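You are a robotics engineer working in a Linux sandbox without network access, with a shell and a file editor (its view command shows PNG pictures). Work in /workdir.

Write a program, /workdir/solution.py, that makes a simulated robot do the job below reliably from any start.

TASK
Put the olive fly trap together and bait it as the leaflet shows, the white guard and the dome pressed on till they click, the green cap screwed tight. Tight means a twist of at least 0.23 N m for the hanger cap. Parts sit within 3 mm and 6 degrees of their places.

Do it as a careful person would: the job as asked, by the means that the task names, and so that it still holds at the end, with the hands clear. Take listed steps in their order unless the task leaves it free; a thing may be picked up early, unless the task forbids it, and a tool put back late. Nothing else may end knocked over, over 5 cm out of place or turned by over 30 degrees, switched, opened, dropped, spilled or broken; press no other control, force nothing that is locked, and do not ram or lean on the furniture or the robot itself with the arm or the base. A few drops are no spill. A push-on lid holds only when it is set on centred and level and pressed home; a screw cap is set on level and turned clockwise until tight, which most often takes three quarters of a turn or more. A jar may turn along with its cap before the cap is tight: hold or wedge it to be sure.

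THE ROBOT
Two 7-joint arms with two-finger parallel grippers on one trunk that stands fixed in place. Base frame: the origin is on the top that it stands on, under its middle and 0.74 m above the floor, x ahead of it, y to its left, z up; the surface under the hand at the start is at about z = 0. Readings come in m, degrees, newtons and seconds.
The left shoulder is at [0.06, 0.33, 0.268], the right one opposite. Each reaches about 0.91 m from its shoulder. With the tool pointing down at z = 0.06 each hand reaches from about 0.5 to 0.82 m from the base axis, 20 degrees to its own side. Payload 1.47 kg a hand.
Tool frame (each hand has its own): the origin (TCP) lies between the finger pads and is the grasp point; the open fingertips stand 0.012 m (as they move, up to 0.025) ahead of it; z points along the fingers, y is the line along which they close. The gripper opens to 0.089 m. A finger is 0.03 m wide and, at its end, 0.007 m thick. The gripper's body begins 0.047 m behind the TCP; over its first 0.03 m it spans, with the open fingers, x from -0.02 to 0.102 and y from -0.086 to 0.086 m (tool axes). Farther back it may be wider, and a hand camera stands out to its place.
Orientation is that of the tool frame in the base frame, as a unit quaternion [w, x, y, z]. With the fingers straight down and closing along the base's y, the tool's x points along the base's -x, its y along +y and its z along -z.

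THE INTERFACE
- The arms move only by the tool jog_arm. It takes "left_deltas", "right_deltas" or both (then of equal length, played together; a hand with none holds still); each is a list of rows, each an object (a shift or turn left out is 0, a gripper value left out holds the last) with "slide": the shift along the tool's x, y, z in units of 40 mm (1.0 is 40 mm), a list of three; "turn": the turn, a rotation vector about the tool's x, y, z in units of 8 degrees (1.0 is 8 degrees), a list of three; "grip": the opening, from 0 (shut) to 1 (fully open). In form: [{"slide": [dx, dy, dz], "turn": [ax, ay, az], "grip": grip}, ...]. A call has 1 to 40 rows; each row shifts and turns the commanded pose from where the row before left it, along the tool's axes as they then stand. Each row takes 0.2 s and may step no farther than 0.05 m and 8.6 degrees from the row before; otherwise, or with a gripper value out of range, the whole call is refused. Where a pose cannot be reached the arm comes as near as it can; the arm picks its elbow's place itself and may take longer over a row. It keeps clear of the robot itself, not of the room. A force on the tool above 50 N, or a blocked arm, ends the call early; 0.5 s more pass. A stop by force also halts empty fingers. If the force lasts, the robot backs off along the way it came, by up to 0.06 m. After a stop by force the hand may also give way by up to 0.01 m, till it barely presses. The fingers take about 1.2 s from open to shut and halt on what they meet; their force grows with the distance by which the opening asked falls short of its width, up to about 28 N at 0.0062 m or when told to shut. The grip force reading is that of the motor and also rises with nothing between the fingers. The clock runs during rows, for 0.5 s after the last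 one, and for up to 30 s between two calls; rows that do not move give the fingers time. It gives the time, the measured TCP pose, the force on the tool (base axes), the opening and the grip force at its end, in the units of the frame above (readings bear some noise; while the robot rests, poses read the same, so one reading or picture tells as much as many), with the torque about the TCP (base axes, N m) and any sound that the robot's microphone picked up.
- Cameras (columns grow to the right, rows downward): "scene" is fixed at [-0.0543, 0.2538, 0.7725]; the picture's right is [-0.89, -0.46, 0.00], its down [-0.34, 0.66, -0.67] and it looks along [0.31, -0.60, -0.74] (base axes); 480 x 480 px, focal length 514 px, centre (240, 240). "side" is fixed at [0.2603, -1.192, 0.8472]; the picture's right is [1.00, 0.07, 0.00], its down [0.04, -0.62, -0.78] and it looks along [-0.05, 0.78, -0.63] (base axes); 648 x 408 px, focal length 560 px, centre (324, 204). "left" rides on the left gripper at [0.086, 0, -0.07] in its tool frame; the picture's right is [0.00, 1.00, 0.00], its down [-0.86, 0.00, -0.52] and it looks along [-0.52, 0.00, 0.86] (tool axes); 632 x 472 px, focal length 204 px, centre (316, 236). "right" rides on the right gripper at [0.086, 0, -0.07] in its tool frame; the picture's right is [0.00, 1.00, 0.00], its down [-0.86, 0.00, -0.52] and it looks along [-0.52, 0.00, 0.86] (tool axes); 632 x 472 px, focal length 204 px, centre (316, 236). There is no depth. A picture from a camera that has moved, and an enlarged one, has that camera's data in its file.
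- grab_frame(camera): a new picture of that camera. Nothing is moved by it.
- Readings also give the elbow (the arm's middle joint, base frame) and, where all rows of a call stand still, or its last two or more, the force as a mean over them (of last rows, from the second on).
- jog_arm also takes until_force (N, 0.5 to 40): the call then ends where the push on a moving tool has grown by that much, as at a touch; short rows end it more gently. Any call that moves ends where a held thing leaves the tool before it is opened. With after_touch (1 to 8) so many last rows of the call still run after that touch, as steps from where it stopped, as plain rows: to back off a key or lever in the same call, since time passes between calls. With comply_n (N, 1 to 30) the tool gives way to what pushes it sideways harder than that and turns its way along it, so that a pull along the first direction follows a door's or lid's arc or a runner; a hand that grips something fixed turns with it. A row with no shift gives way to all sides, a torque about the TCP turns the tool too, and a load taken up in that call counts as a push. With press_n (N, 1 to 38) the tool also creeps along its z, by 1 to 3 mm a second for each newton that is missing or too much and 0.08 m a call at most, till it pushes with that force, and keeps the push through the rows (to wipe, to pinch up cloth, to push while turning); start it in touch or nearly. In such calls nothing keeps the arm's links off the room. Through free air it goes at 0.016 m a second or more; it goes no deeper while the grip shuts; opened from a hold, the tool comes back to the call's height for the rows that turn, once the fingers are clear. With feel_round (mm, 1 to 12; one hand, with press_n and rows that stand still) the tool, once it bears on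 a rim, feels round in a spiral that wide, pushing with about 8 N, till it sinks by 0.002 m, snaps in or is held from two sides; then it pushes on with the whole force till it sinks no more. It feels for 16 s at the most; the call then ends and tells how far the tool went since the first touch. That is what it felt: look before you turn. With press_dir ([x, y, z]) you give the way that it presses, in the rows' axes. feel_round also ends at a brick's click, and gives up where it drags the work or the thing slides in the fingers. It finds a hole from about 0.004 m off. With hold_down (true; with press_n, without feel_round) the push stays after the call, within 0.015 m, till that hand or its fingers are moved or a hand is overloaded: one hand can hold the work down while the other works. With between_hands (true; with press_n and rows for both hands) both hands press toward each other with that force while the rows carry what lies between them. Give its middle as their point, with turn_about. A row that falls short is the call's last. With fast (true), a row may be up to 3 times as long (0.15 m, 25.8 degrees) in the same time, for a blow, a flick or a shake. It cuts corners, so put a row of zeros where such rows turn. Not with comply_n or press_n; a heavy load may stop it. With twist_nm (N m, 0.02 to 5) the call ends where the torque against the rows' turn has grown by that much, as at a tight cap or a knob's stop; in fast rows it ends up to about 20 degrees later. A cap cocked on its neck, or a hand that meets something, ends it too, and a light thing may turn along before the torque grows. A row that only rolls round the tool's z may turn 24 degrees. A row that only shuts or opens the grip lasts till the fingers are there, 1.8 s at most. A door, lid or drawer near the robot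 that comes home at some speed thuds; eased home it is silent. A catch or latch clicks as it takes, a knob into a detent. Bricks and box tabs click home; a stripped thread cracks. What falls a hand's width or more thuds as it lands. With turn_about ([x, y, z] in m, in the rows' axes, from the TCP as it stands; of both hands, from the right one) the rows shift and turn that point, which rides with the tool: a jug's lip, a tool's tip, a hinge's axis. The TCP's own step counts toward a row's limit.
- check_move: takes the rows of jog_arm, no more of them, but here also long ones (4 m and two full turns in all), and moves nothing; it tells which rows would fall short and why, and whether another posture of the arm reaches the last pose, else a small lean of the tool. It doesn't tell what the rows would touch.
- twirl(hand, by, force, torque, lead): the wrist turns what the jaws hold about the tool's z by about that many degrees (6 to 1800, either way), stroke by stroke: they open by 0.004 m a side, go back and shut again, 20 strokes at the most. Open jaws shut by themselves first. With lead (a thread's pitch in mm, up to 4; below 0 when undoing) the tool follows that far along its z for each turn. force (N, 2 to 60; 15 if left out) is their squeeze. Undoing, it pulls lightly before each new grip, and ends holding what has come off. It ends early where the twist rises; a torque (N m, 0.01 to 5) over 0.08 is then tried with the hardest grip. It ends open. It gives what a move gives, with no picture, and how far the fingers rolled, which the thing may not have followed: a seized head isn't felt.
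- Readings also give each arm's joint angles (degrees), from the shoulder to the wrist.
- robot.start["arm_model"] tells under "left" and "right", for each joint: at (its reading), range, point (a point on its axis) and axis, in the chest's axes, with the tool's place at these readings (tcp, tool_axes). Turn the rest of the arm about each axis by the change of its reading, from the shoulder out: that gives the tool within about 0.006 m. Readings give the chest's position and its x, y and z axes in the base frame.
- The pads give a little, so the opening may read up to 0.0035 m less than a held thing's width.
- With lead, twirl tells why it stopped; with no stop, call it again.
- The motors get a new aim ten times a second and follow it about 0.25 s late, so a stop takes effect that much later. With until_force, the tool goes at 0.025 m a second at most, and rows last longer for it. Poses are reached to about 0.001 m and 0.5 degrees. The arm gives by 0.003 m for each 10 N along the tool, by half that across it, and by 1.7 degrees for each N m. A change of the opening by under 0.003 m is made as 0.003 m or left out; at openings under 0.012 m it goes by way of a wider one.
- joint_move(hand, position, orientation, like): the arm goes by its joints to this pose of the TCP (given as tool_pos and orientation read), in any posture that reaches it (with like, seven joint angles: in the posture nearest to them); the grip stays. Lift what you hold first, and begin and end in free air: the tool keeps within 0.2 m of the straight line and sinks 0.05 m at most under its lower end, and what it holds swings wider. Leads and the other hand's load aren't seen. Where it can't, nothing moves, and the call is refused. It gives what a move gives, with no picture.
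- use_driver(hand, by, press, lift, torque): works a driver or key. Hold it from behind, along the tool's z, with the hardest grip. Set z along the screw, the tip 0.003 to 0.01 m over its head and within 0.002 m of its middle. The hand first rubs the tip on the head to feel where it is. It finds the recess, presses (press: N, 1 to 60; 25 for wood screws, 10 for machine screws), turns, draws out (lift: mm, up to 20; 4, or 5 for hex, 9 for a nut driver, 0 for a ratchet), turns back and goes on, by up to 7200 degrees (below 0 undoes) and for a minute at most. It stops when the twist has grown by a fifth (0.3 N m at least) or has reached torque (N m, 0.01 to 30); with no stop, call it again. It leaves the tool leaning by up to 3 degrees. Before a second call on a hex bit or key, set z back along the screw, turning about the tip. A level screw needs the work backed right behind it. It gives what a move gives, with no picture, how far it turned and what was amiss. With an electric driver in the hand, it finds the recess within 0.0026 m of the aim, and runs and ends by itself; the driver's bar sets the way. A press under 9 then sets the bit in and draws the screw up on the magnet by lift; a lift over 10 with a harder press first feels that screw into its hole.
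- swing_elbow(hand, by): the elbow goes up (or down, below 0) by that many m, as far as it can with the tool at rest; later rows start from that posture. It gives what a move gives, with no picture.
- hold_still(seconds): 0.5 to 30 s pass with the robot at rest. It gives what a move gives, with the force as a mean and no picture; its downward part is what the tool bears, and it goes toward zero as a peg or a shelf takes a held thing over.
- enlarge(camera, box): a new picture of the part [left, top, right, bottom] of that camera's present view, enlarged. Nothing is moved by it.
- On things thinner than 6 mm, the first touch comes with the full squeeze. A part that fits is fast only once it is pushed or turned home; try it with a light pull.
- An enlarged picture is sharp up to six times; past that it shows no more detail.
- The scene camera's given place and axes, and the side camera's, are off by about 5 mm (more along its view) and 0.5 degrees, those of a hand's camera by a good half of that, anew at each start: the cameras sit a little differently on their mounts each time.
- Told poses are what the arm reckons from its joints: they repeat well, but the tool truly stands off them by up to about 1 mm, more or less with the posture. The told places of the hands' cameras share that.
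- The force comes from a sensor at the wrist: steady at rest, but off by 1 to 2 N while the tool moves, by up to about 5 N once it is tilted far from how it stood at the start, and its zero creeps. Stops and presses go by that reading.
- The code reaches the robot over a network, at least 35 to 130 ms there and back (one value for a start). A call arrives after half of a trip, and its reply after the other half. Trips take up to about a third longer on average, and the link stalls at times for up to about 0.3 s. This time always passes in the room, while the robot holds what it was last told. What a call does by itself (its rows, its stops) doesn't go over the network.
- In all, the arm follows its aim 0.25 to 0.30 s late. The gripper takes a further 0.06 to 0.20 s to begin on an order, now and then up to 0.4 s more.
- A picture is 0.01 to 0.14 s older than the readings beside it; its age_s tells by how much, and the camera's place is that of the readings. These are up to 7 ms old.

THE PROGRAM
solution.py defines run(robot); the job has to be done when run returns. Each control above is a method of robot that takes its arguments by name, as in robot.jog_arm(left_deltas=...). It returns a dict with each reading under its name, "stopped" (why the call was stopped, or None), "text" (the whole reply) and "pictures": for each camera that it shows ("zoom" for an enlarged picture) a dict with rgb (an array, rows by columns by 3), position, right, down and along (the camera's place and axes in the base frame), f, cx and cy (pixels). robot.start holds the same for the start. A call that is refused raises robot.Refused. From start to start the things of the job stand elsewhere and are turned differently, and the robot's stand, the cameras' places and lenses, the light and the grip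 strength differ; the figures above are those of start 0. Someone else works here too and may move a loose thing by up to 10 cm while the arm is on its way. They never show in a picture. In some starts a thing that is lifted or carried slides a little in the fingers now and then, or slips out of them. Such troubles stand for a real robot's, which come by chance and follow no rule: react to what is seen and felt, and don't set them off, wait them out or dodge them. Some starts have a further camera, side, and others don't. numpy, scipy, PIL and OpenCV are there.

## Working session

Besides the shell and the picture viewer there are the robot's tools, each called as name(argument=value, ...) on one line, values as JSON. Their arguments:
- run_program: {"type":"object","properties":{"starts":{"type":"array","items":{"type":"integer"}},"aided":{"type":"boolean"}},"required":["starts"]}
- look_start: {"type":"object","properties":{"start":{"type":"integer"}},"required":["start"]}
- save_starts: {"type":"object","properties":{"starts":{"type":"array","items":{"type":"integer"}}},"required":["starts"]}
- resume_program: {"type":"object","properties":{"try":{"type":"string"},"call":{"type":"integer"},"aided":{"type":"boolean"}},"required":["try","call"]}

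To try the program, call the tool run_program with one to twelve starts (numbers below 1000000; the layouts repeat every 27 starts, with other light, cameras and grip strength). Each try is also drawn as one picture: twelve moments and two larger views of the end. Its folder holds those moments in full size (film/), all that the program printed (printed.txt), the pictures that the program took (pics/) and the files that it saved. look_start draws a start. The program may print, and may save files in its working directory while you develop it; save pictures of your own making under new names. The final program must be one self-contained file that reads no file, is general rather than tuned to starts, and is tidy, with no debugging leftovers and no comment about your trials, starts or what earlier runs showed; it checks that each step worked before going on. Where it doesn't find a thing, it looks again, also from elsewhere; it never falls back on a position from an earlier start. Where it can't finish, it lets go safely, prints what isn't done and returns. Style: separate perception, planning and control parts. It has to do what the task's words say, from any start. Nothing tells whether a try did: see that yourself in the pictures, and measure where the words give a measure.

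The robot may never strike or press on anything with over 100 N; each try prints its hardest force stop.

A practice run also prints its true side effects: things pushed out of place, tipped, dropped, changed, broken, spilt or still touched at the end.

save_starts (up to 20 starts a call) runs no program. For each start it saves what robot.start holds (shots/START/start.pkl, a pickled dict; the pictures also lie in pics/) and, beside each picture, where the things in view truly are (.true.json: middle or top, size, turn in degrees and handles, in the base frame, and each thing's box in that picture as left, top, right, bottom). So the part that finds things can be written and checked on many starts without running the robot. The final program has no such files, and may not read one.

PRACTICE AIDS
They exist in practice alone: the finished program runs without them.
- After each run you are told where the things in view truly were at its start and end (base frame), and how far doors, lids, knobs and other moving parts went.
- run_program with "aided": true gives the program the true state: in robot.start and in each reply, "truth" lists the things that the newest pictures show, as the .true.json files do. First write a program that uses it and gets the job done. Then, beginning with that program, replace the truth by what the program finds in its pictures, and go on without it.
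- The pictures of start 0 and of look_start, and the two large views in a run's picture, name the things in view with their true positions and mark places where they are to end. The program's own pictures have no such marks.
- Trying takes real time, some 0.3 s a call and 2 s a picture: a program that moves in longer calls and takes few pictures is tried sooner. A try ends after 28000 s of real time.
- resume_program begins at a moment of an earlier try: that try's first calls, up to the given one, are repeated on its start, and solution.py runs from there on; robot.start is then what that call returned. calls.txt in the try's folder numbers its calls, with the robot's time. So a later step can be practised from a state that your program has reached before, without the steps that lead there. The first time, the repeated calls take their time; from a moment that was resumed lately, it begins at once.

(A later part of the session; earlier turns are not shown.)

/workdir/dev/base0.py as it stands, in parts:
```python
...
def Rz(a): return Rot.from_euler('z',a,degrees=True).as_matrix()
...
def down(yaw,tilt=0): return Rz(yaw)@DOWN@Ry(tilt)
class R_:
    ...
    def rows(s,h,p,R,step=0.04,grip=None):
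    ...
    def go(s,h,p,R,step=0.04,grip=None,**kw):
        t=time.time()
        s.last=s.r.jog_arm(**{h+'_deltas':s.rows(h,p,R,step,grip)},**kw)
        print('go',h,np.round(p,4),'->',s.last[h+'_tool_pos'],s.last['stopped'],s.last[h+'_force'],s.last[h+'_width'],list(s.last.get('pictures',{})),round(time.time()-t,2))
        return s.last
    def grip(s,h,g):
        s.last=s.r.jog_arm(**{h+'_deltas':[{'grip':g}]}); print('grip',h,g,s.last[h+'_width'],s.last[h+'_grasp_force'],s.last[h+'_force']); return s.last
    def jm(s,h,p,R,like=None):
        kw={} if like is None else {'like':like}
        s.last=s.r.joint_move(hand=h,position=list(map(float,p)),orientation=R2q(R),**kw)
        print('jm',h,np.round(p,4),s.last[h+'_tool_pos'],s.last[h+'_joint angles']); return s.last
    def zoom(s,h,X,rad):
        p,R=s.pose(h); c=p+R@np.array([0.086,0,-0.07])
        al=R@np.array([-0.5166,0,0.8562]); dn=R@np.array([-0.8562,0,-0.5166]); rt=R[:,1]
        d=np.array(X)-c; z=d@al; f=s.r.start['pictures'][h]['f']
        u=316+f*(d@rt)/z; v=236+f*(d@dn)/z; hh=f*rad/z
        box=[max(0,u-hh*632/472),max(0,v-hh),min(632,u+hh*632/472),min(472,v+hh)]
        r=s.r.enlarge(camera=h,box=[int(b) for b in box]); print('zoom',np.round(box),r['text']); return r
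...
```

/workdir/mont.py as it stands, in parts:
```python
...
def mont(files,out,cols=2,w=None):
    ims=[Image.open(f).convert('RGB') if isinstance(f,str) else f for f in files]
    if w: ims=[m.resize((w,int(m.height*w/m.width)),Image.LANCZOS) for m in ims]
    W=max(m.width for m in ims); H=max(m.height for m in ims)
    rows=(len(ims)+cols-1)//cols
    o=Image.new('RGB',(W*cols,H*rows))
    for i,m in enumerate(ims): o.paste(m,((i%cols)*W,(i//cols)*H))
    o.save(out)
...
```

View /workdir/v/a.png

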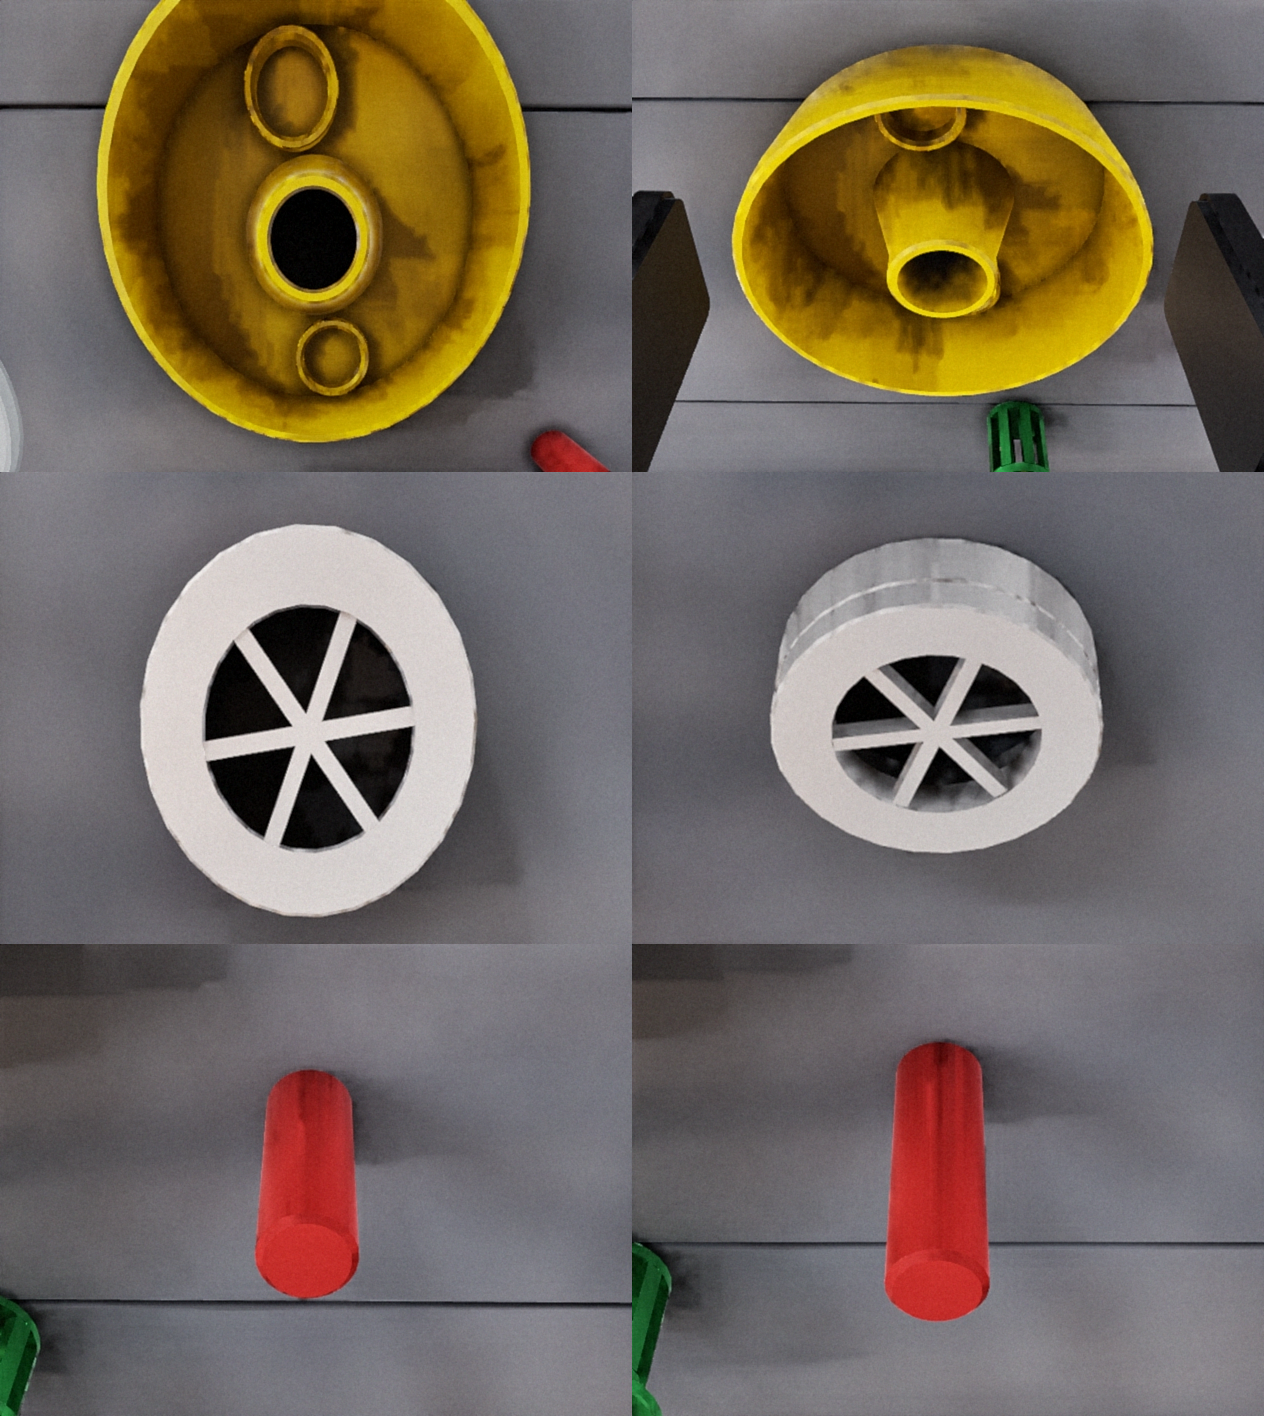

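View /workdir/v/b.png

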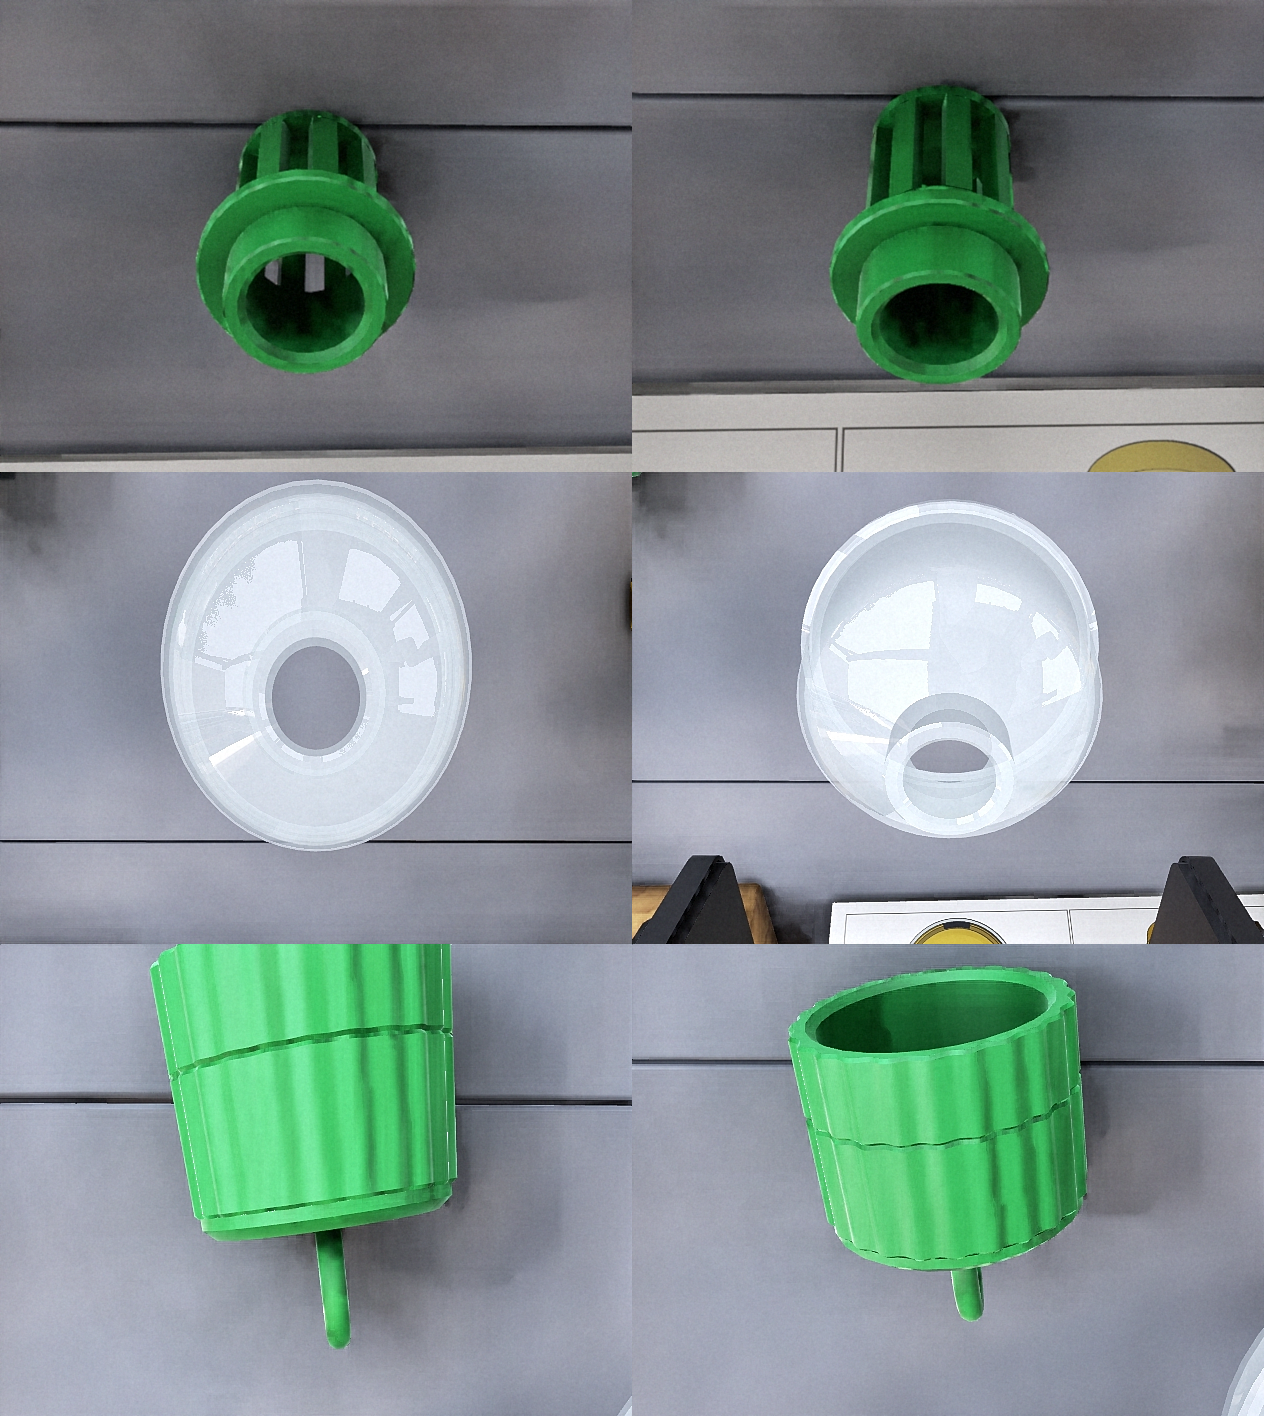

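```bash
cd /workdir; cat > dev/e2.py <<'EOF'
def run(robot):
    r=R_(robot)
    # right camera looks level at the left gripper
    r.go('right',[0.36,-0.3,0.3],down(0))
    r.go('right',[0.33,-0.2,0.3],down(90))
    r.go('right',[0.33,-0.12,0.3],down(90,-45))
    r.go('left',[0.33,0.12,0.3],down(0))
    X=[0.33,0.12,0.33]
    for yaw in (0,90):
        r.go('left',[0.33,0.12,0.3],down(yaw))
        for g in (1,0.3,0):
            r.grip('left',g)
            r.zoom('right',X,0.075)
        r.grip('left',1)
        r.zoom('right',[0.33,0.12,0.42],0.2)
    robot.grab_frame(camera='side');robot.grab_frame(camera='scene')
EOF
cat dev/base0.py dev/e2.py > solution.py; python3 -c "
import sys; sys.path.insert(0,'dev')
from base0 import *
print(down(90,-45).round(2))"
```

```text
[[-0.   -1.    0.  ]
 [-0.71  0.    0.71]
 [-0.71  0.   -0.71]]
```

```bash
cd /workdir; sed -i "s/\[0.33,-0.12,0.3\]/[0.33,-0.06,0.335]/" dev/e2.py; cat dev/base0.py dev/e2.py > solution.py
```

```text
(no output)
```

run_program(starts=[2])

```text
start 2: the program ran to its end; ended at 24 s after 24 calls; force stops 0; side effects: none; picture: runs/004_start2/film.png
truly, at the start (base frame, m): fly trap base middle [0.213, -0.051, 0.021], turned 149.0 degrees; bait tablet middle [0.056, -0.231, 0.01], turned -179.0 degrees; bait tablet middle [0.441, 0.184, 0.01], turned -138.0 degrees; lure cage middle [0.292, 0.18, 0.024], turned -49.0 degrees; scent lure middle [0.385, -0.045, 0.026], turned 142.0 degrees; bee guard middle [0.344, 0.048, 0.007], turned 87.0 degrees; trap dome middle [0.278, -0.249, 0.054], turned -74.0 degrees; hanger cap middle [0.234, -0.416, 0.025], turned -145.0 degrees; fly trap leaflet middle [0.564, -0.119, 0.133], turned -90.0 degrees
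truly, at the end (base frame, m): fly trap base middle [0.213, -0.051, 0.021], turned 149.0 degrees; bait tablet middle [0.056, -0.231, 0.01], turned -179.0 degrees; bait tablet middle [0.441, 0.184, 0.01], turned -138.0 degrees; lure cage middle [0.292, 0.18, 0.024], turned -49.0 degrees; scent lure middle [0.385, -0.045, 0.026], turned 142.0 degrees; bee guard middle [0.344, 0.048, 0.007], turned 87.0 degrees; trap dome middle [0.278, -0.249, 0.054], turned -74.0 degrees; hanger cap middle [0.234, -0.416, 0.025], turned -145.0 degrees; fly trap leaflet middle [0.564, -0.119, 0.133], turned -90.0 degrees; left harvest box middle [0.59, 0.34, 0.038], turned -92.0 degrees
go right [ 0.36 -0.3   0.3 ] -> [0.3598, -0.3007, 0.3] None [-0.1, 0.3, -0.3] 0.0888 [] 1.06
go right [ 0.33 -0.2   0.3 ] -> [0.3301, -0.1998, 0.2992] None [-0.5, 0.0, -0.3] 0.0888 [] 2.09
go right [ 0.33  -0.06   0.335] -> [0.3303, -0.0595, 0.3361] None [1.1, 0.6, 0.6] 0.0888 [] 1.56
go left [0.33 0.12 0.3 ] -> [0.3291, 0.1199, 0.2998] None [0.1, -0.2, -0.2] 0.0888 [] 1.05
go left [0.33 0.12 0.3 ] -> [0.331, 0.12, 0.3] None [0.0, -0.1, -0.2] 0.0888 [] 0.73
grip left 1 0.0888 0.1 [-0.1, -0.1, -0.2]
zoom [243. 237. 389. 346.] 4.33 times; it has an f, cx and cy of its own
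grip left 0.3 0.0271 0.0 [0.1, -0.2, 0.0]
zoom [243. 237. 389. 346.] 4.33 times; it has an f, cx and cy of its own
grip left 0 0.0 21.9 [0.0, -0.3, 0.0]
zoom [243. 237. 389. 346.] 4.33 times; it has an f, cx and cy of its own
grip left 1 0.0883 0.1 [-0.1, -0.3, 0.0]
zoom [105. 207. 528. 472.] 1.49 times; it has an f, cx and cy of its own
go left [0.33 0.12 0.3 ] -> [0.3303, 0.1198, 0.2997] None [0.0, -0.3, -0.1] 0.0883 [] 2.57
grip left 1 0.0883 0.0 [0.0, -0.3, 0.0]
zoom [243. 237. 389. 346.] 4.33 times; it has an f, cx and cy of its own
grip left 0.3 0.0265 0.1 [0.0, -0.3, 0.0]
zoom [243. 237. 389. 346.] 4.33 times; it has an f, cx and cy of its own
grip left 0 0.0 20.2 [0.1, -0.4, 0.2]
zoom [243. 237. 389. 346.] 4.33 times; it has an f, cx and cy of its own
grip left 1 0.0888 0.2 [0.0, -0.3, 0.2]
zoom [105. 207. 528. 472.] 1.49 times; it has an f, cx and cy of its own
```

```bash
cd /workdir; cat > rect.py <<'EOF'
import numpy as np, json, cv2
from PIL import Image, ImageDraw
def load(f):
    c=json.load(open(f[:-4]+'.json')); c={k:(np.array(v) if isinstance(v,list) else v) for k,v in c.items()}
    c['rgb']=np.array(Image.open(f).convert('RGB')); return c
def proj(c,X):
    d=X-c['position']; z=d@c['along']
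    return np.stack([c['cx']+c['f']*(d@c['right'])/z,c['cy']+c['f']*(d@c['down'])/z],-1)
def rect(c,O,U,V,ur,vr,s,grid=10):
    us=np.arange(ur[0]*s,ur[1]*s)/s; vs=np.arange(vr[0]*s,vr[1]*s)[::-1]/s
    X=np.array(O)+us[None,:,None]*np.array(U)/1000+vs[:,None,None]*np.array(V)/1000
    p=(proj(c,X)-0.5).astype(np.float32)
    im=Image.fromarray(cv2.remap(c['rgb'],p[...,0],p[...,1],cv2.INTER_CUBIC))
    d=ImageDraw.Draw(im,'RGBA')
    for u in range(int(np.ceil(ur[0]/grid))*grid,ur[1],grid):
        x=(u-ur[0])*s; d.line([x,0,x,im.height],fill=(0,200,255,70)); d.text((x+1,0),str(u),fill=(255,0,0,255))
    for v in range(int(np.ceil(vr[0]/grid))*grid,vr[1],grid):
        y=im.height-1-(v-vr[0])*s; d.line([0,y,im.width,y],fill=(0,200,255,70)); d.text((0,y-10),str(v),fill=(255,0,0,255))
    return im
EOF
python3 - <<'EOF'
from rect import *; from mont import mont; import glob
fs=sorted(glob.glob('runs/004_start2/pics/*zoom.png'))
ims=[]
for i,f in enumerate(fs):
    c=load(f)
    if i%4==3: continue
    ims.append(rect(c,[0.3305,0.12,0.3],[1,0,0],[0,0,1],(-80,80),(-35,95),4))
mont(ims,'v/a.png',3)
ims=[rect(load(fs[i]),[0.3305,0.12,0.3],[1,0,0],[0,0,1],(-160,160),(-35,260),2,20) for i in (3,7)]
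mont(ims,'v/b.png',2)
EOF
```

```text
(no output)
```

View /workdir/v/a.png

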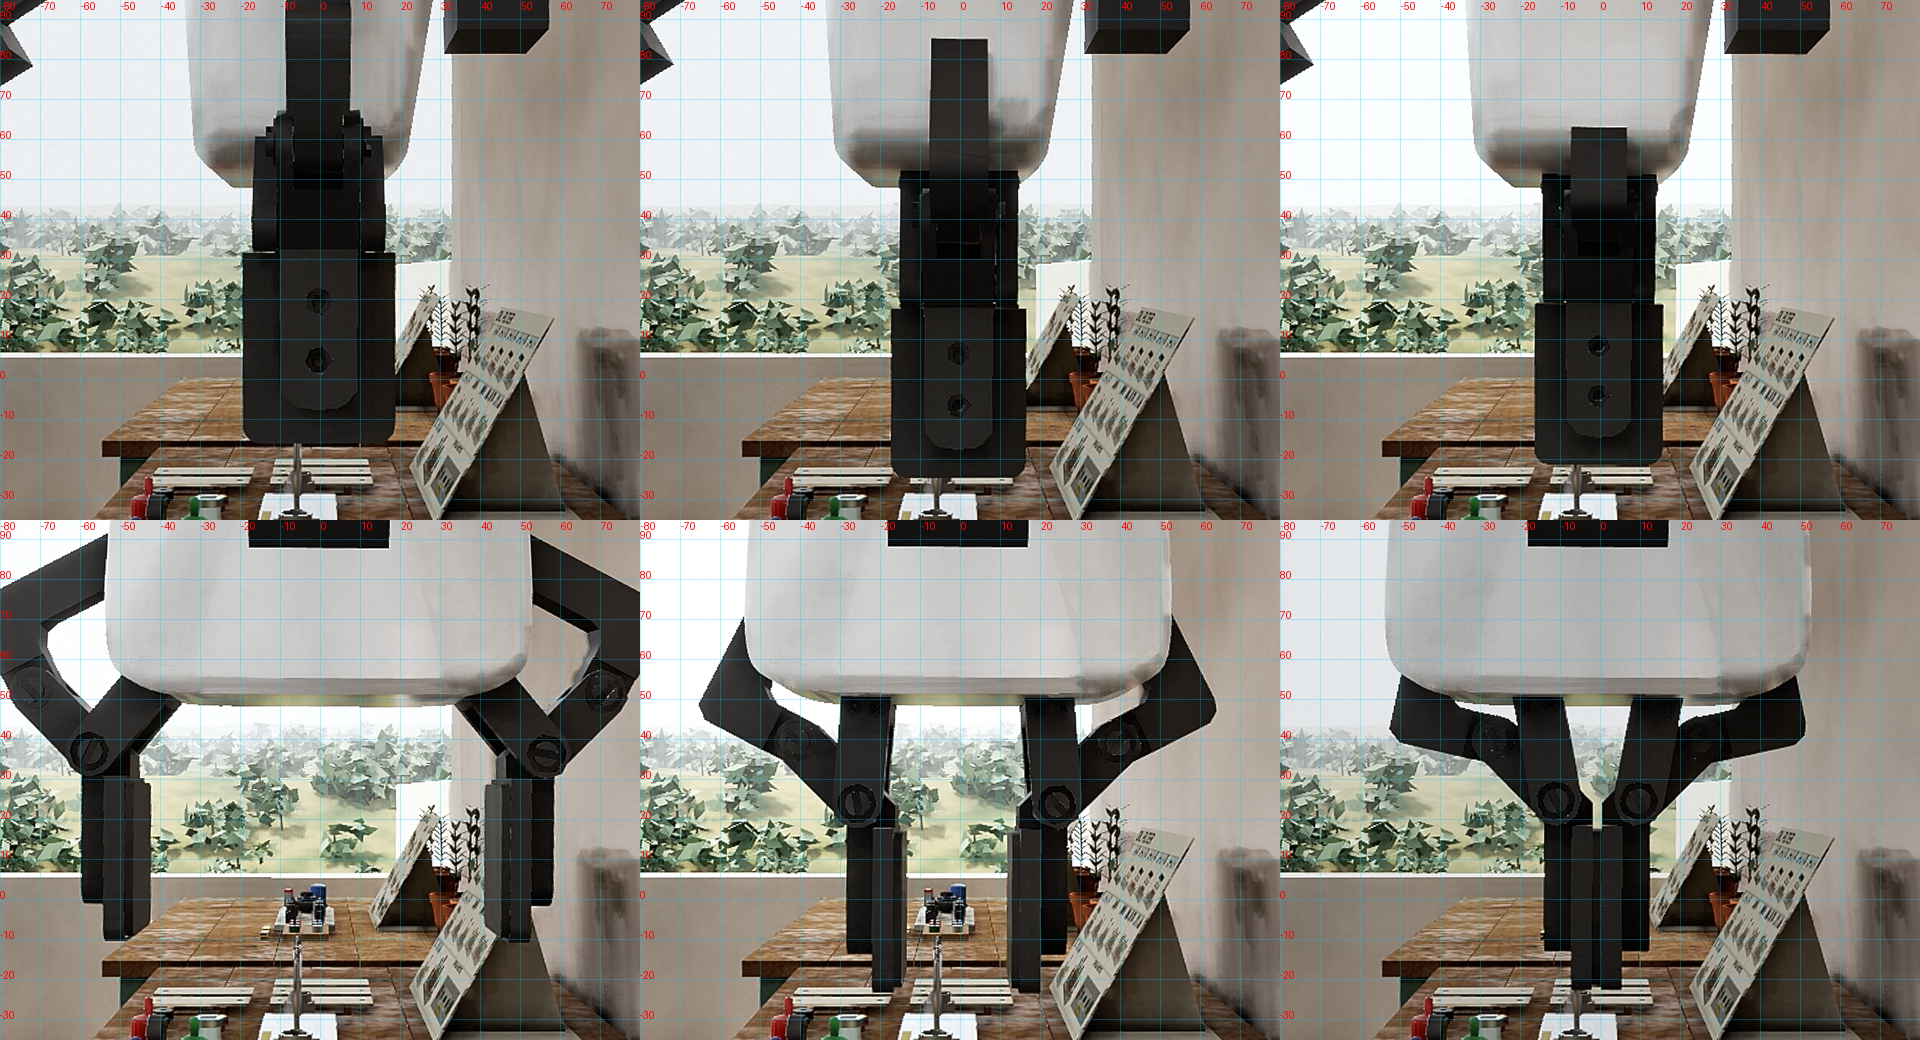

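View /workdir/v/b.png

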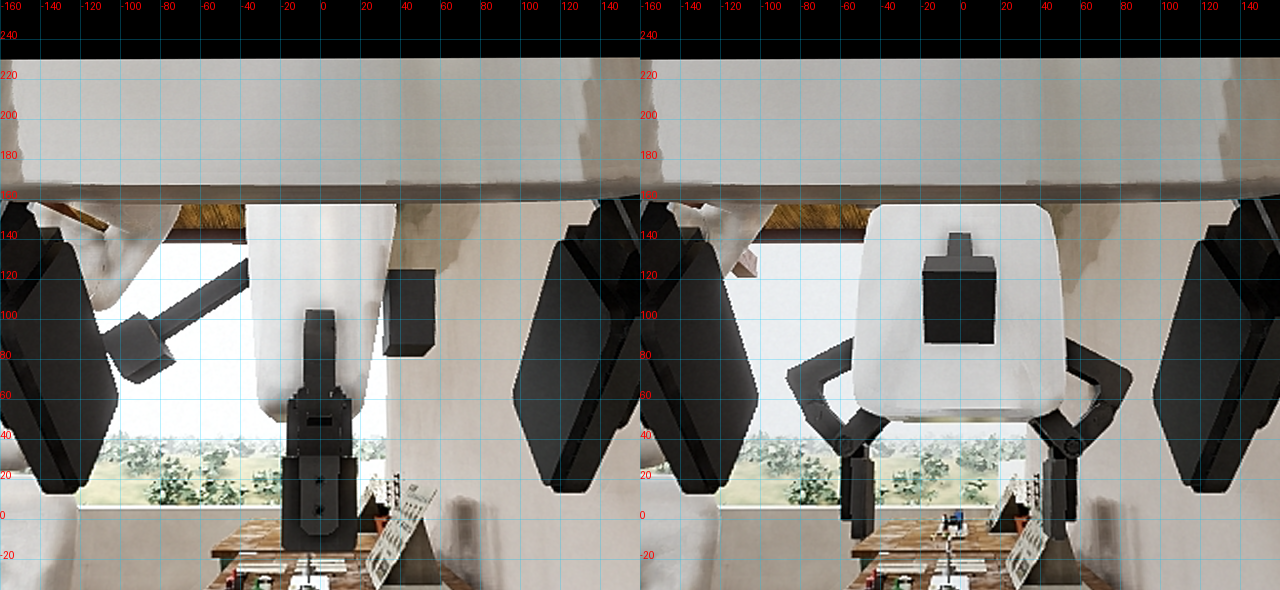

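```bash
cd /workdir; cat > dev/e3.py <<'EOF'
def run(robot):
    r=R_(robot)
    def side(h,c,yaw,d,z,rad,tilt=-45):
        u=Rz(yaw)@np.array([1.,0,0]); p=np.array([c[0],c[1],0])-u*d
        r.go(h,p+[0,0,0.22],down(yaw,tilt)); r.go(h,p+[0,0,z],down(yaw,tilt)); r.zoom(h,c,rad); r.go(h,p+[0,0,0.22],down(yaw,tilt))
    def top(h,c,yaw,d,z,rad):
        u=Rz(yaw)@np.array([1.,0,0]); p=np.array([c[0],c[1],0])-u*d
        r.go(h,p+[0,0,z],down(yaw)); r.zoom(h,c,rad)
    B=[0.213,-0.051,0.021]
    r.go('right',[0.3,-0.45,0.3],down(0))
    for yaw,d,z in [(0,-0.03,0.12),(-60,0,0.1),(-120,-0.05,0.14),(-180,0.0,0.2),(-180,-0.03,0.1),(-90,-0.06,0.2)]:
        top('left',B,yaw,d,z,0.075)
    side('left',B,-90,0.11,0.06,0.06)
    top('left',[0.292,0.18,0.024],-90,-0.04,0.12,0.035)
    side('left',[0.292,0.18,0.024],-90,0.04,0.055,0.03)
    side('left',[0.441,0.184,0.01],-90,0.03,0.05,0.02)
    side('left',[0.344,0.048,0.007],-90,0.03,0.06,0.022)
    side('left',[0.385,-0.045,0.026],-90,0.04,0.06,0.035)
    r.go('left',[0.3,0.3,0.25],down(0))
    D=[0.278,-0.249,0.054]
    for yaw,d,z in [(0,-0.03,0.17),(90,-0.0,0.17),(180,-0.06,0.19)]:
        top('right',D,yaw,d,z,0.085)
    r.go('right',[0.3,-0.45,0.3],down(90))
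    side('right',D,80,0.1,0.12,0.075)
    side('right',D,70,0.1,0.07,0.075)
    C=[0.234,-0.416,0.025]
    top('right',C,35,-0.05,0.14,0.05)
    top('right',C,35,0.04,0.1,0.05)
    top('right',C,125,-0.05,0.14,0.05)
    side('right',C,125,0.06,0.055,0.04)
EOF
cat dev/base0.py dev/e3.py > solution.py
```

```text
(no output)
```

run_program(starts=[2])

```text
start 2: the program ran to its end; ended at 54 s after 61 calls; force stops 0; side effects: none; picture: runs/005_start2/film.png
truly, at the start (base frame, m): fly trap base middle [0.213, -0.051, 0.021], turned 149.0 degrees; bait tablet middle [0.056, -0.231, 0.01], turned -179.0 degrees; bait tablet middle [0.441, 0.184, 0.01], turned -138.0 degrees; lure cage middle [0.292, 0.18, 0.024], turned -49.0 degrees; scent lure middle [0.385, -0.045, 0.026], turned 142.0 degrees; bee guard middle [0.344, 0.048, 0.007], turned 87.0 degrees; trap dome middle [0.278, -0.249, 0.054], turned -74.0 degrees; hanger cap middle [0.234, -0.416, 0.025], turned -145.0 degrees; fly trap leaflet middle [0.564, -0.119, 0.133], turned -90.0 degrees
truly, at the end (base frame, m): fly trap base middle [0.213, -0.051, 0.021], turned 149.0 degrees; bait tablet middle [0.056, -0.231, 0.01], turned -179.0 degrees; bait tablet middle [0.441, 0.184, 0.01], turned -138.0 degrees; lure cage middle [0.292, 0.18, 0.024], turned -49.0 degrees; scent lure middle [0.385, -0.045, 0.026], turned 142.0 degrees; bee guard middle [0.344, 0.048, 0.007], turned 87.0 degrees; trap dome middle [0.278, -0.249, 0.054], turned -74.0 degrees; hanger cap middle [0.234, -0.416, 0.025], turned -145.0 degrees; left harvest box middle [0.59, 0.34, 0.038], turned -92.0 degrees; right harvest box middle [0.59, -0.54, 0.038], turned -88.0 degrees; fly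 trap leaflet middle [0.564, -0.119, 0.133], turned -90.0 degrees
335. 253. 395. 298.] 10.36 times; it has an f, cx and cy of its own
go left [ 0.385 -0.005  0.22 ] -> [0.309, 0.1149, 0.1598] None [-0.3, -0.1, -0.2] 0.0888 [] 0.73
go left [0.3  0.3  0.25] -> [0.3002, 0.3, 0.2484] None [0.0, -0.2, 0.0] 0.0888 [] 3.19
go right [ 0.308 -0.249  0.17 ] -> [0.3077, -0.2494, 0.1695] None [0.1, 0.3, -0.3] 0.0888 [] 1.87
zoom [193.  92. 440. 277.] 2.56 times; it has an f, cx and cy of its own
go right [ 0.278 -0.249  0.17 ] -> [0.2793, -0.2478, 0.1705] None [0.0, 0.5, -0.1] 0.0888 [] 2.59
zoom [203. 127. 431. 298.] 2.77 times; it has an f, cx and cy of its own
go right [ 0.218 -0.249  0.19 ] -> [0.2786, -0.247, 0.1718] None [0.2, 0.1, -0.4] 0.0888 [] 0.76
zoom [203. 127. 430. 296.] 2.78 times; it has an f, cx and cy of its own
go right [ 0.3  -0.45  0.3 ] -> [0.2781, -0.2554, 0.179] None [0.0, 0.3, 0.0] 0.0888 [] 0.74
go right [ 0.2606 -0.3475  0.22  ] -> [0.2784, -0.255, 0.1803] None [0.3, 0.2, -0.4] 0.0888 [] 0.68
go right [ 0.2606 -0.3475  0.12  ] -> [0.2766, -0.2553, 0.1803] None [0.0, 0.3, -0.2] 0.0888 [] 0.67
zoom [220. 145. 410. 286.] 3.32 times; it has an f, cx and cy of its own
go right [ 0.2606 -0.3475  0.22  ] -> [0.2768, -0.2552, 0.1811] None [0.1, 0.2, -0.3] 0.0888 [] 0.63
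go right [ 0.2438 -0.343   0.22  ] -> [0.276, -0.2562, 0.1822] None [0.2, 0.4, -0.1] 0.0888 [] 0.66
go right [ 0.2438 -0.343   0.07  ] -> [0.2753, -0.2556, 0.1824] None [0.1, 0.2, -0.1] 0.0888 [] 0.9
zoom [220. 142. 409. 283.] 3.35 times; it has an f, cx and cy of its own
go right [ 0.2438 -0.343   0.22  ] -> [0.2747, -0.2565, 0.1832] None [0.2, 0.1, -0.2] 0.0888 [] 0.66
go right [ 0.275  -0.3873  0.14  ] -> [0.2759, -0.3869, 0.1397] None [0.0, 0.3, -0.1] 0.0888 [] 1.58
zoom [238. 102. 394. 218.] 4.07 times; it has an f, cx and cy of its own
go right [ 0.2012 -0.4389  0.1   ] -> [0.2449, -0.4073, 0.124] None [0.2, 0.1, 0.0] 0.0888 [] 0.81
zoom [241. 151. 391. 263.] 4.21 times; it has an f, cx and cy of its own
go right [ 0.2053 -0.375   0.14  ] -> [0.2455, -0.4064, 0.1248] None [0.0, 0.2, -0.2] 0.0888 [] 0.68
zoom [240. 150. 390. 262.] 4.21 times; it has an f, cx and cy of its own
go right [ 0.2684 -0.4651  0.22  ] -> [0.2463, -0.4061, 0.126] None [0.0, 0.0, -0.1] 0.0888 [] 0.68
go right [ 0.2684 -0.4651  0.055 ] -> [0.2472, -0.4049, 0.126] None [0.1, 0.0, -0.2] 0.0888 [] 0.66
zoom [254. 159. 374. 248.] 5.24 times; it has an f, cx and cy of its own
go right [ 0.2684 -0.4651  0.22  ] -> [0.2479, -0.4044, 0.1269] None [0.0, 0.2, -0.2] 0.0888 [] 0.67
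```

```bash
cd /workdir; cut -c1-130 runs/005_start2/printed.txt | head -44; cat runs/005_start2/calls.txt | cut -c1-300 | head -20
```

```text
go right [ 0.3  -0.45  0.3 ] -> [0.2997, -0.4503, 0.3005] None [0.0, 0.5, -0.3] 0.0888 [] 1.85
go left [ 0.243 -0.051  0.12 ] -> [0.2427, -0.051, 0.1213] None [0.0, -0.1, -0.1] 0.0888 [] 2.08
zoom [199. 102. 433. 277.] 2.69 times; it has an f, cx and cy of its own
go left [ 0.213 -0.051  0.1  ] -> [0.2133, -0.0514, 0.0992] None [0.2, -0.3, 0.1] 0.0888 [] 1.88
zoom [196. 142. 436. 321.] 2.64 times; it has an f, cx and cy of its own
go left [ 0.188  -0.0943  0.14  ] -> [0.188, -0.0932, 0.1399] None [-0.1, -0.3, -0.2] 0.0888 [] 3.81
zoom [204.  77. 430. 246.] 2.78 times; it has an f, cx and cy of its own
go left [ 0.213 -0.051  0.2  ] -> [0.1883, -0.093, 0.1402] None [-0.1, 0.0, 0.0] 0.0888 [] 0.74
zoom [203.  78. 429. 246.] 2.79 times; it has an f, cx and cy of its own
go left [ 0.183 -0.051  0.1  ] -> [0.1884, -0.0931, 0.1403] None [0.0, -0.3, 0.0] 0.0888 [] 0.72
zoom [203.  78. 428. 247.] 2.80 times; it has an f, cx and cy of its own
go left [ 0.213 -0.111  0.2  ] -> [0.2132, -0.1111, 0.1995] None [-0.3, -0.8, -0.1] 0.0888 [] 1.23
zoom [226.  73. 407. 208.] 3.49 times; it has an f, cx and cy of its own
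go left [0.213 0.059 0.22 ] -> [0.2125, 0.0464, 0.2184] None [0.0, -0.5, -0.4] 0.0888 [] 1.67
go left [0.213 0.059 0.06 ] -> [0.2131, 0.0465, 0.2173] None [-0.1, -0.6, -0.1] 0.0888 [] 0.86
zoom [252.  92. 380. 187.] 4.92 times; it has an f, cx and cy of its own
go left [0.213 0.059 0.22 ] -> [0.2133, 0.0465, 0.2173] None [-0.1, -0.7, 0.0] 0.0888 [] 0.65
go left [0.292 0.14  0.12 ] -> [0.2918, 0.14, 0.1196] None [-0.3, -0.4, -0.1] 0.0888 [] 1.52
zoom [259. 136. 374. 222.] 5.45 times; it has an f, cx and cy of its own
go left [0.292 0.22  0.22 ] -> [0.2912, 0.1537, 0.1398] None [-0.1, -0.4, -0.5] 0.0888 [] 0.87
go left [0.292 0.22  0.055] -> [0.2903, 0.154, 0.1385] None [-0.1, -0.2, -0.1] 0.0888 [] 0.65
zoom [272. 137. 365. 206.] 6.74 times; it has an f, cx and cy of its own
go left [0.292 0.22  0.22 ] -> [0.2904, 0.1537, 0.1405] None [-0.3, -0.4, -0.2] 0.0888 [] 0.66
go left [0.441 0.214 0.22 ] -> [0.2905, 0.1539, 0.1416] None [-0.1, -0.4, -0.4] 0.0888 [] 0.68
go left [0.441 0.214 0.05 ] -> [0.2915, 0.1531, 0.1414] None [0.3, -0.3, -0.2] 0.0888 [] 0.65
zoom [452. 137. 511. 181.] 10.71 times; it has an f, cx and cy of its own
go left [0.441 0.214 0.22 ] -> [0.2926, 0.1533, 0.1425] None [0.0, -0.2, -0.1] 0.0888 [] 0.7
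go left [0.344 0.078 0.22 ] -> [0.2931, 0.1501, 0.1461] None [0.4, -0.4, 0.0] 0.0888 [] 0.73
go left [0.344 0.078 0.06 ] -> [0.2932, 0.1487, 0.1457] None [-0.4, -0.3, -0.3] 0.0888 [] 0.67
zoom [330. 235. 374. 268.] 14.70 times; it has an f, cx and cy of its own
go left [0.344 0.078 0.22 ] -> [0.2946, 0.1444, 0.1488] None [-0.1, -0.1, -0.2] 0.0888 [] 0.75
go left [ 0.385 -0.005  0.22 ] -> [0.3027, 0.129, 0.157] None [0.0, -0.3, -0.3] 0.0888 [] 0.54
go left [ 0.385 -0.005  0.06 ] -> [0.3037, 0.124, 0.1548] None [0.1, -0.4, -0.1] 0.0888 [] 0.62
zoom [335. 253. 395. 298.] 10.36 times; it has an f, cx and cy of its own
go left [ 0.385 -0.005  0.22 ] -> [0.309, 0.1149, 0.1598] None [-0.3, -0.1, -0.2] 0.0888 [] 0.73
go left [0.3  0.3  0.25] -> [0.3002, 0.3, 0.2484] None [0.0, -0.2, 0.0] 0.0888 [] 3.19
go right [ 0.308 -0.249  0.17 ] -> [0.3077, -0.2494, 0.1695] None [0.1, 0.3, -0.3] 0.0888 [] 1.87
zoom [193.  92. 440. 277.] 2.56 times; it has an f, cx and cy of its own
go right [ 0.278 -0.249  0.17 ] -> [0.2793, -0.2478, 0.1705] None [0.0, 0.5, -0.1] 0.0888 [] 2.59
zoom [203. 127. 431. 298.] 2.77 times; it has an f, cx and cy of its own
go right [ 0.218 -0.249  0.19 ] -> [0.2786, -0.247, 0.1718] None [0.2, 0.1, -0.4] 0.0888 [] 0.76
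zoom [203. 127. 430. 296.] 2.78 times; it has an f, cx and cy of its own
go right [ 0.3  -0.45  0.3 ] -> [0.2781, -0.2554, 0.179] None [0.0, 0.3, 0.0] 0.0888 [] 0.74
go right [ 0.2606 -0.3475  0.22  ] -> [0.2784, -0.255, 0.1803] None [0.3, 0.2, -0.4] 0.0888 [] 0.68
1 2.4 s jog_arm
2 5.3 s jog_arm
3 5.4 s enlarge
4 7.6 s jog_arm
5 7.7 s enlarge
6 12.6 s jog_arm
7 12.7 s enlarge
8 13.5 s jog_arm
9 13.6 s enlarge
10 14.4 s jog_arm
11 14.5 s enlarge
12 15.9 s jog_arm
13 15.9 s enlarge
14 17.7 s jog_arm
15 18.5 s jog_arm
16 18.6 s enlarge
17 19.4 s jog_arm
18 21.2 s jog_arm
19 21.3 s enlarge
20 22.3 s jog_arm
```

```bash
cd /workdir; cat > dev/e4.py <<'EOF'
def short(t): return ' | '.join(l for l in t.split('\n') if not any(k in l for k in ('chest','_force','torque','width','time:')))
def run(robot):
    r=R_(robot)
    def chk(h,p,R):
        o=robot.check_move(**{h+'_deltas':r.rows(h,p,R)}); print('CHK',{k:v for k,v in o.items() if k not in('pictures',)})
    r.go('right',[0.3,-0.45,0.3],down(0))
    r.go('left',[0.2,-0.09,0.14],down(-120))
    chk('left',[0.2,-0.09,0.14],down(-200))
    chk('left',[0.2,-0.09,0.14],down(-100))
    print(short(r.go('left',[0.2,-0.09,0.14],down(-200))['text']))
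    r.go('left',[0.213,-0.0,0.22],down(-90))
    chk('left',[0.213,0.1,0.22],down(-90,-45))
    print(short(r.go('left',[0.213,0.1,0.22],down(-90,-45))['text']))
    r.go('left',[0.3,0.1,0.25],down(0))
    chk('left',[0.15,0.25,0.2],down(0))
    chk('left',[0.0,0.0,0.2],down(0))
    chk('left',[0.3,-0.45,0.3],down(0))
    for p in ([0.15,0.25,0.2],[0.1,0.2,0.15],[0.05,0.2,0.15]):
      for yaw in (0,90,180,270):
        try: r.jm('left',p,down(yaw))
        except robot.Refused as e: print('REF',p,yaw,e)
    robot.grab_frame(camera='side');robot.grab_frame(camera='scene')
EOF
cat dev/base0.py dev/e4.py > solution.py
```

```text
(no output)
```

run_program(starts=[2])

```text
start 2: the program ran to its end; ended at 21 s after 26 calls; force stops 0; side effects: none; picture: runs/006_start2/film.png
truly, at the start (base frame, m): fly trap base middle [0.213, -0.051, 0.021], turned 149.0 degrees; bait tablet middle [0.056, -0.231, 0.01], turned -179.0 degrees; bait tablet middle [0.441, 0.184, 0.01], turned -138.0 degrees; lure cage middle [0.292, 0.18, 0.024], turned -49.0 degrees; scent lure middle [0.385, -0.045, 0.026], turned 142.0 degrees; bee guard middle [0.344, 0.048, 0.007], turned 87.0 degrees; trap dome middle [0.278, -0.249, 0.054], turned -74.0 degrees; hanger cap middle [0.234, -0.416, 0.025], turned -145.0 degrees; fly trap leaflet middle [0.564, -0.119, 0.133], turned -90.0 degrees
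truly, at the end (base frame, m): fly trap base middle [0.213, -0.051, 0.021], turned 149.0 degrees; bait tablet middle [0.056, -0.231, 0.01], turned -179.0 degrees; bait tablet middle [0.441, 0.184, 0.01], turned -138.0 degrees; lure cage middle [0.292, 0.18, 0.024], turned -49.0 degrees; scent lure middle [0.385, -0.045, 0.026], turned 142.0 degrees; bee guard middle [0.344, 0.048, 0.007], turned 87.0 degrees; trap dome middle [0.278, -0.249, 0.054], turned -74.0 degrees; hanger cap middle [0.234, -0.416, 0.025], turned -145.0 degrees; right harvest box middle [0.59, -0.54, 0.038], turned -88.0 degrees
ngles: [42.9, -65.1, -39.6, 137.2, -35.9, 99.6, -163.1] | right_elbow: [-0.0991, -0.524, 0.428] | left joints allow a turn about the tool's z of: [0.0, -360.0]
go left [0.3  0.1  0.25] -> [0.3004, 0.1005, 0.2498] None [-0.1, -0.3, -0.3] 0.0888 [] 2.34
CHK {'stopped': None, 'text': "left hand would fall short: row 6 (row 6: the arm would meet the robot's body; short by 0.005 m and 0.0 degrees; no clear posture reaches the last pose from here; it does with the tool turned by [0.0, 15.0, 0.0] degrees about the base axes)", 'left hand would fall short': "row 6 (row 6: the arm would meet the robot's body; short by 0.005 m and 0.0 degrees; no clear posture reaches the last pose from here; it does with the tool turned by [0.0, 15.0, 0.0] degrees about the base axes)"}
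CHK {'stopped': None, 'text': "left hand would fall short: row 7, 8, 9 (row 7: the arm would meet the robot's body; short by 0.006 m and 0.0 degrees; no clear posture reaches the last pose from here; it does with the tool turned by [21.0, 21.0, 0.0] degrees about the base axes)", 'left hand would fall short': "row 7, 8, 9 (row 7: the arm would meet the robot's body; short by 0.006 m and 0.0 degrees; no clear posture reaches the last pose from here; it does with the tool turned by [21.0, 21.0, 0.0] degrees about the base axes)"}
CHK {'stopped': None, 'text': 'left hand would fall short: row 11, 12, 13, 14 (row 11: the arm is stretched; short by 0.039 m and 0.0 degrees; no clear posture reaches the last pose from here)', 'left hand would fall short': 'row 11, 12, 13, 14 (row 11: the arm is stretched; short by 0.039 m and 0.0 degrees; no clear posture reaches the last pose from here)'}
REF [0.15, 0.25, 0.2] 0 it found no way there; nothing moved
REF [0.15, 0.25, 0.2] 90 it found no way there; nothing moved
jm left [0.15 0.25 0.2 ] [0.1497, 0.2504, 0.1997] [35.2, -87.1, 3.9, 171.3, 4.0, 95.7, 36.0]
REF [0.15, 0.25, 0.2] 270 it found no way there; nothing moved
REF [0.1, 0.2, 0.15] 0 it found no way there; nothing moved
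jm left [0.1  0.2  0.15] [0.0998, 0.2003, 0.1493] [81.3, -85.8, -8.5, 179.4, -8.5, 86.4, -8.9]
REF [0.1, 0.2, 0.15] 180 it found no way there; nothing moved
REF [0.1, 0.2, 0.15] 270 it found no way there; nothing moved
REF [0.05, 0.2, 0.15] 0 it found no way there; nothing moved
jm left [0.05 0.2  0.15] [0.05, 0.2, 0.1499] [90.5, -87.8, 4.1, 179.8, 4.0, 88.0, 0.5]
REF [0.05, 0.2, 0.15] 180 it found no way there; nothing moved
REF [0.05, 0.2, 0.15] 270 it found no way there; nothing moved
```

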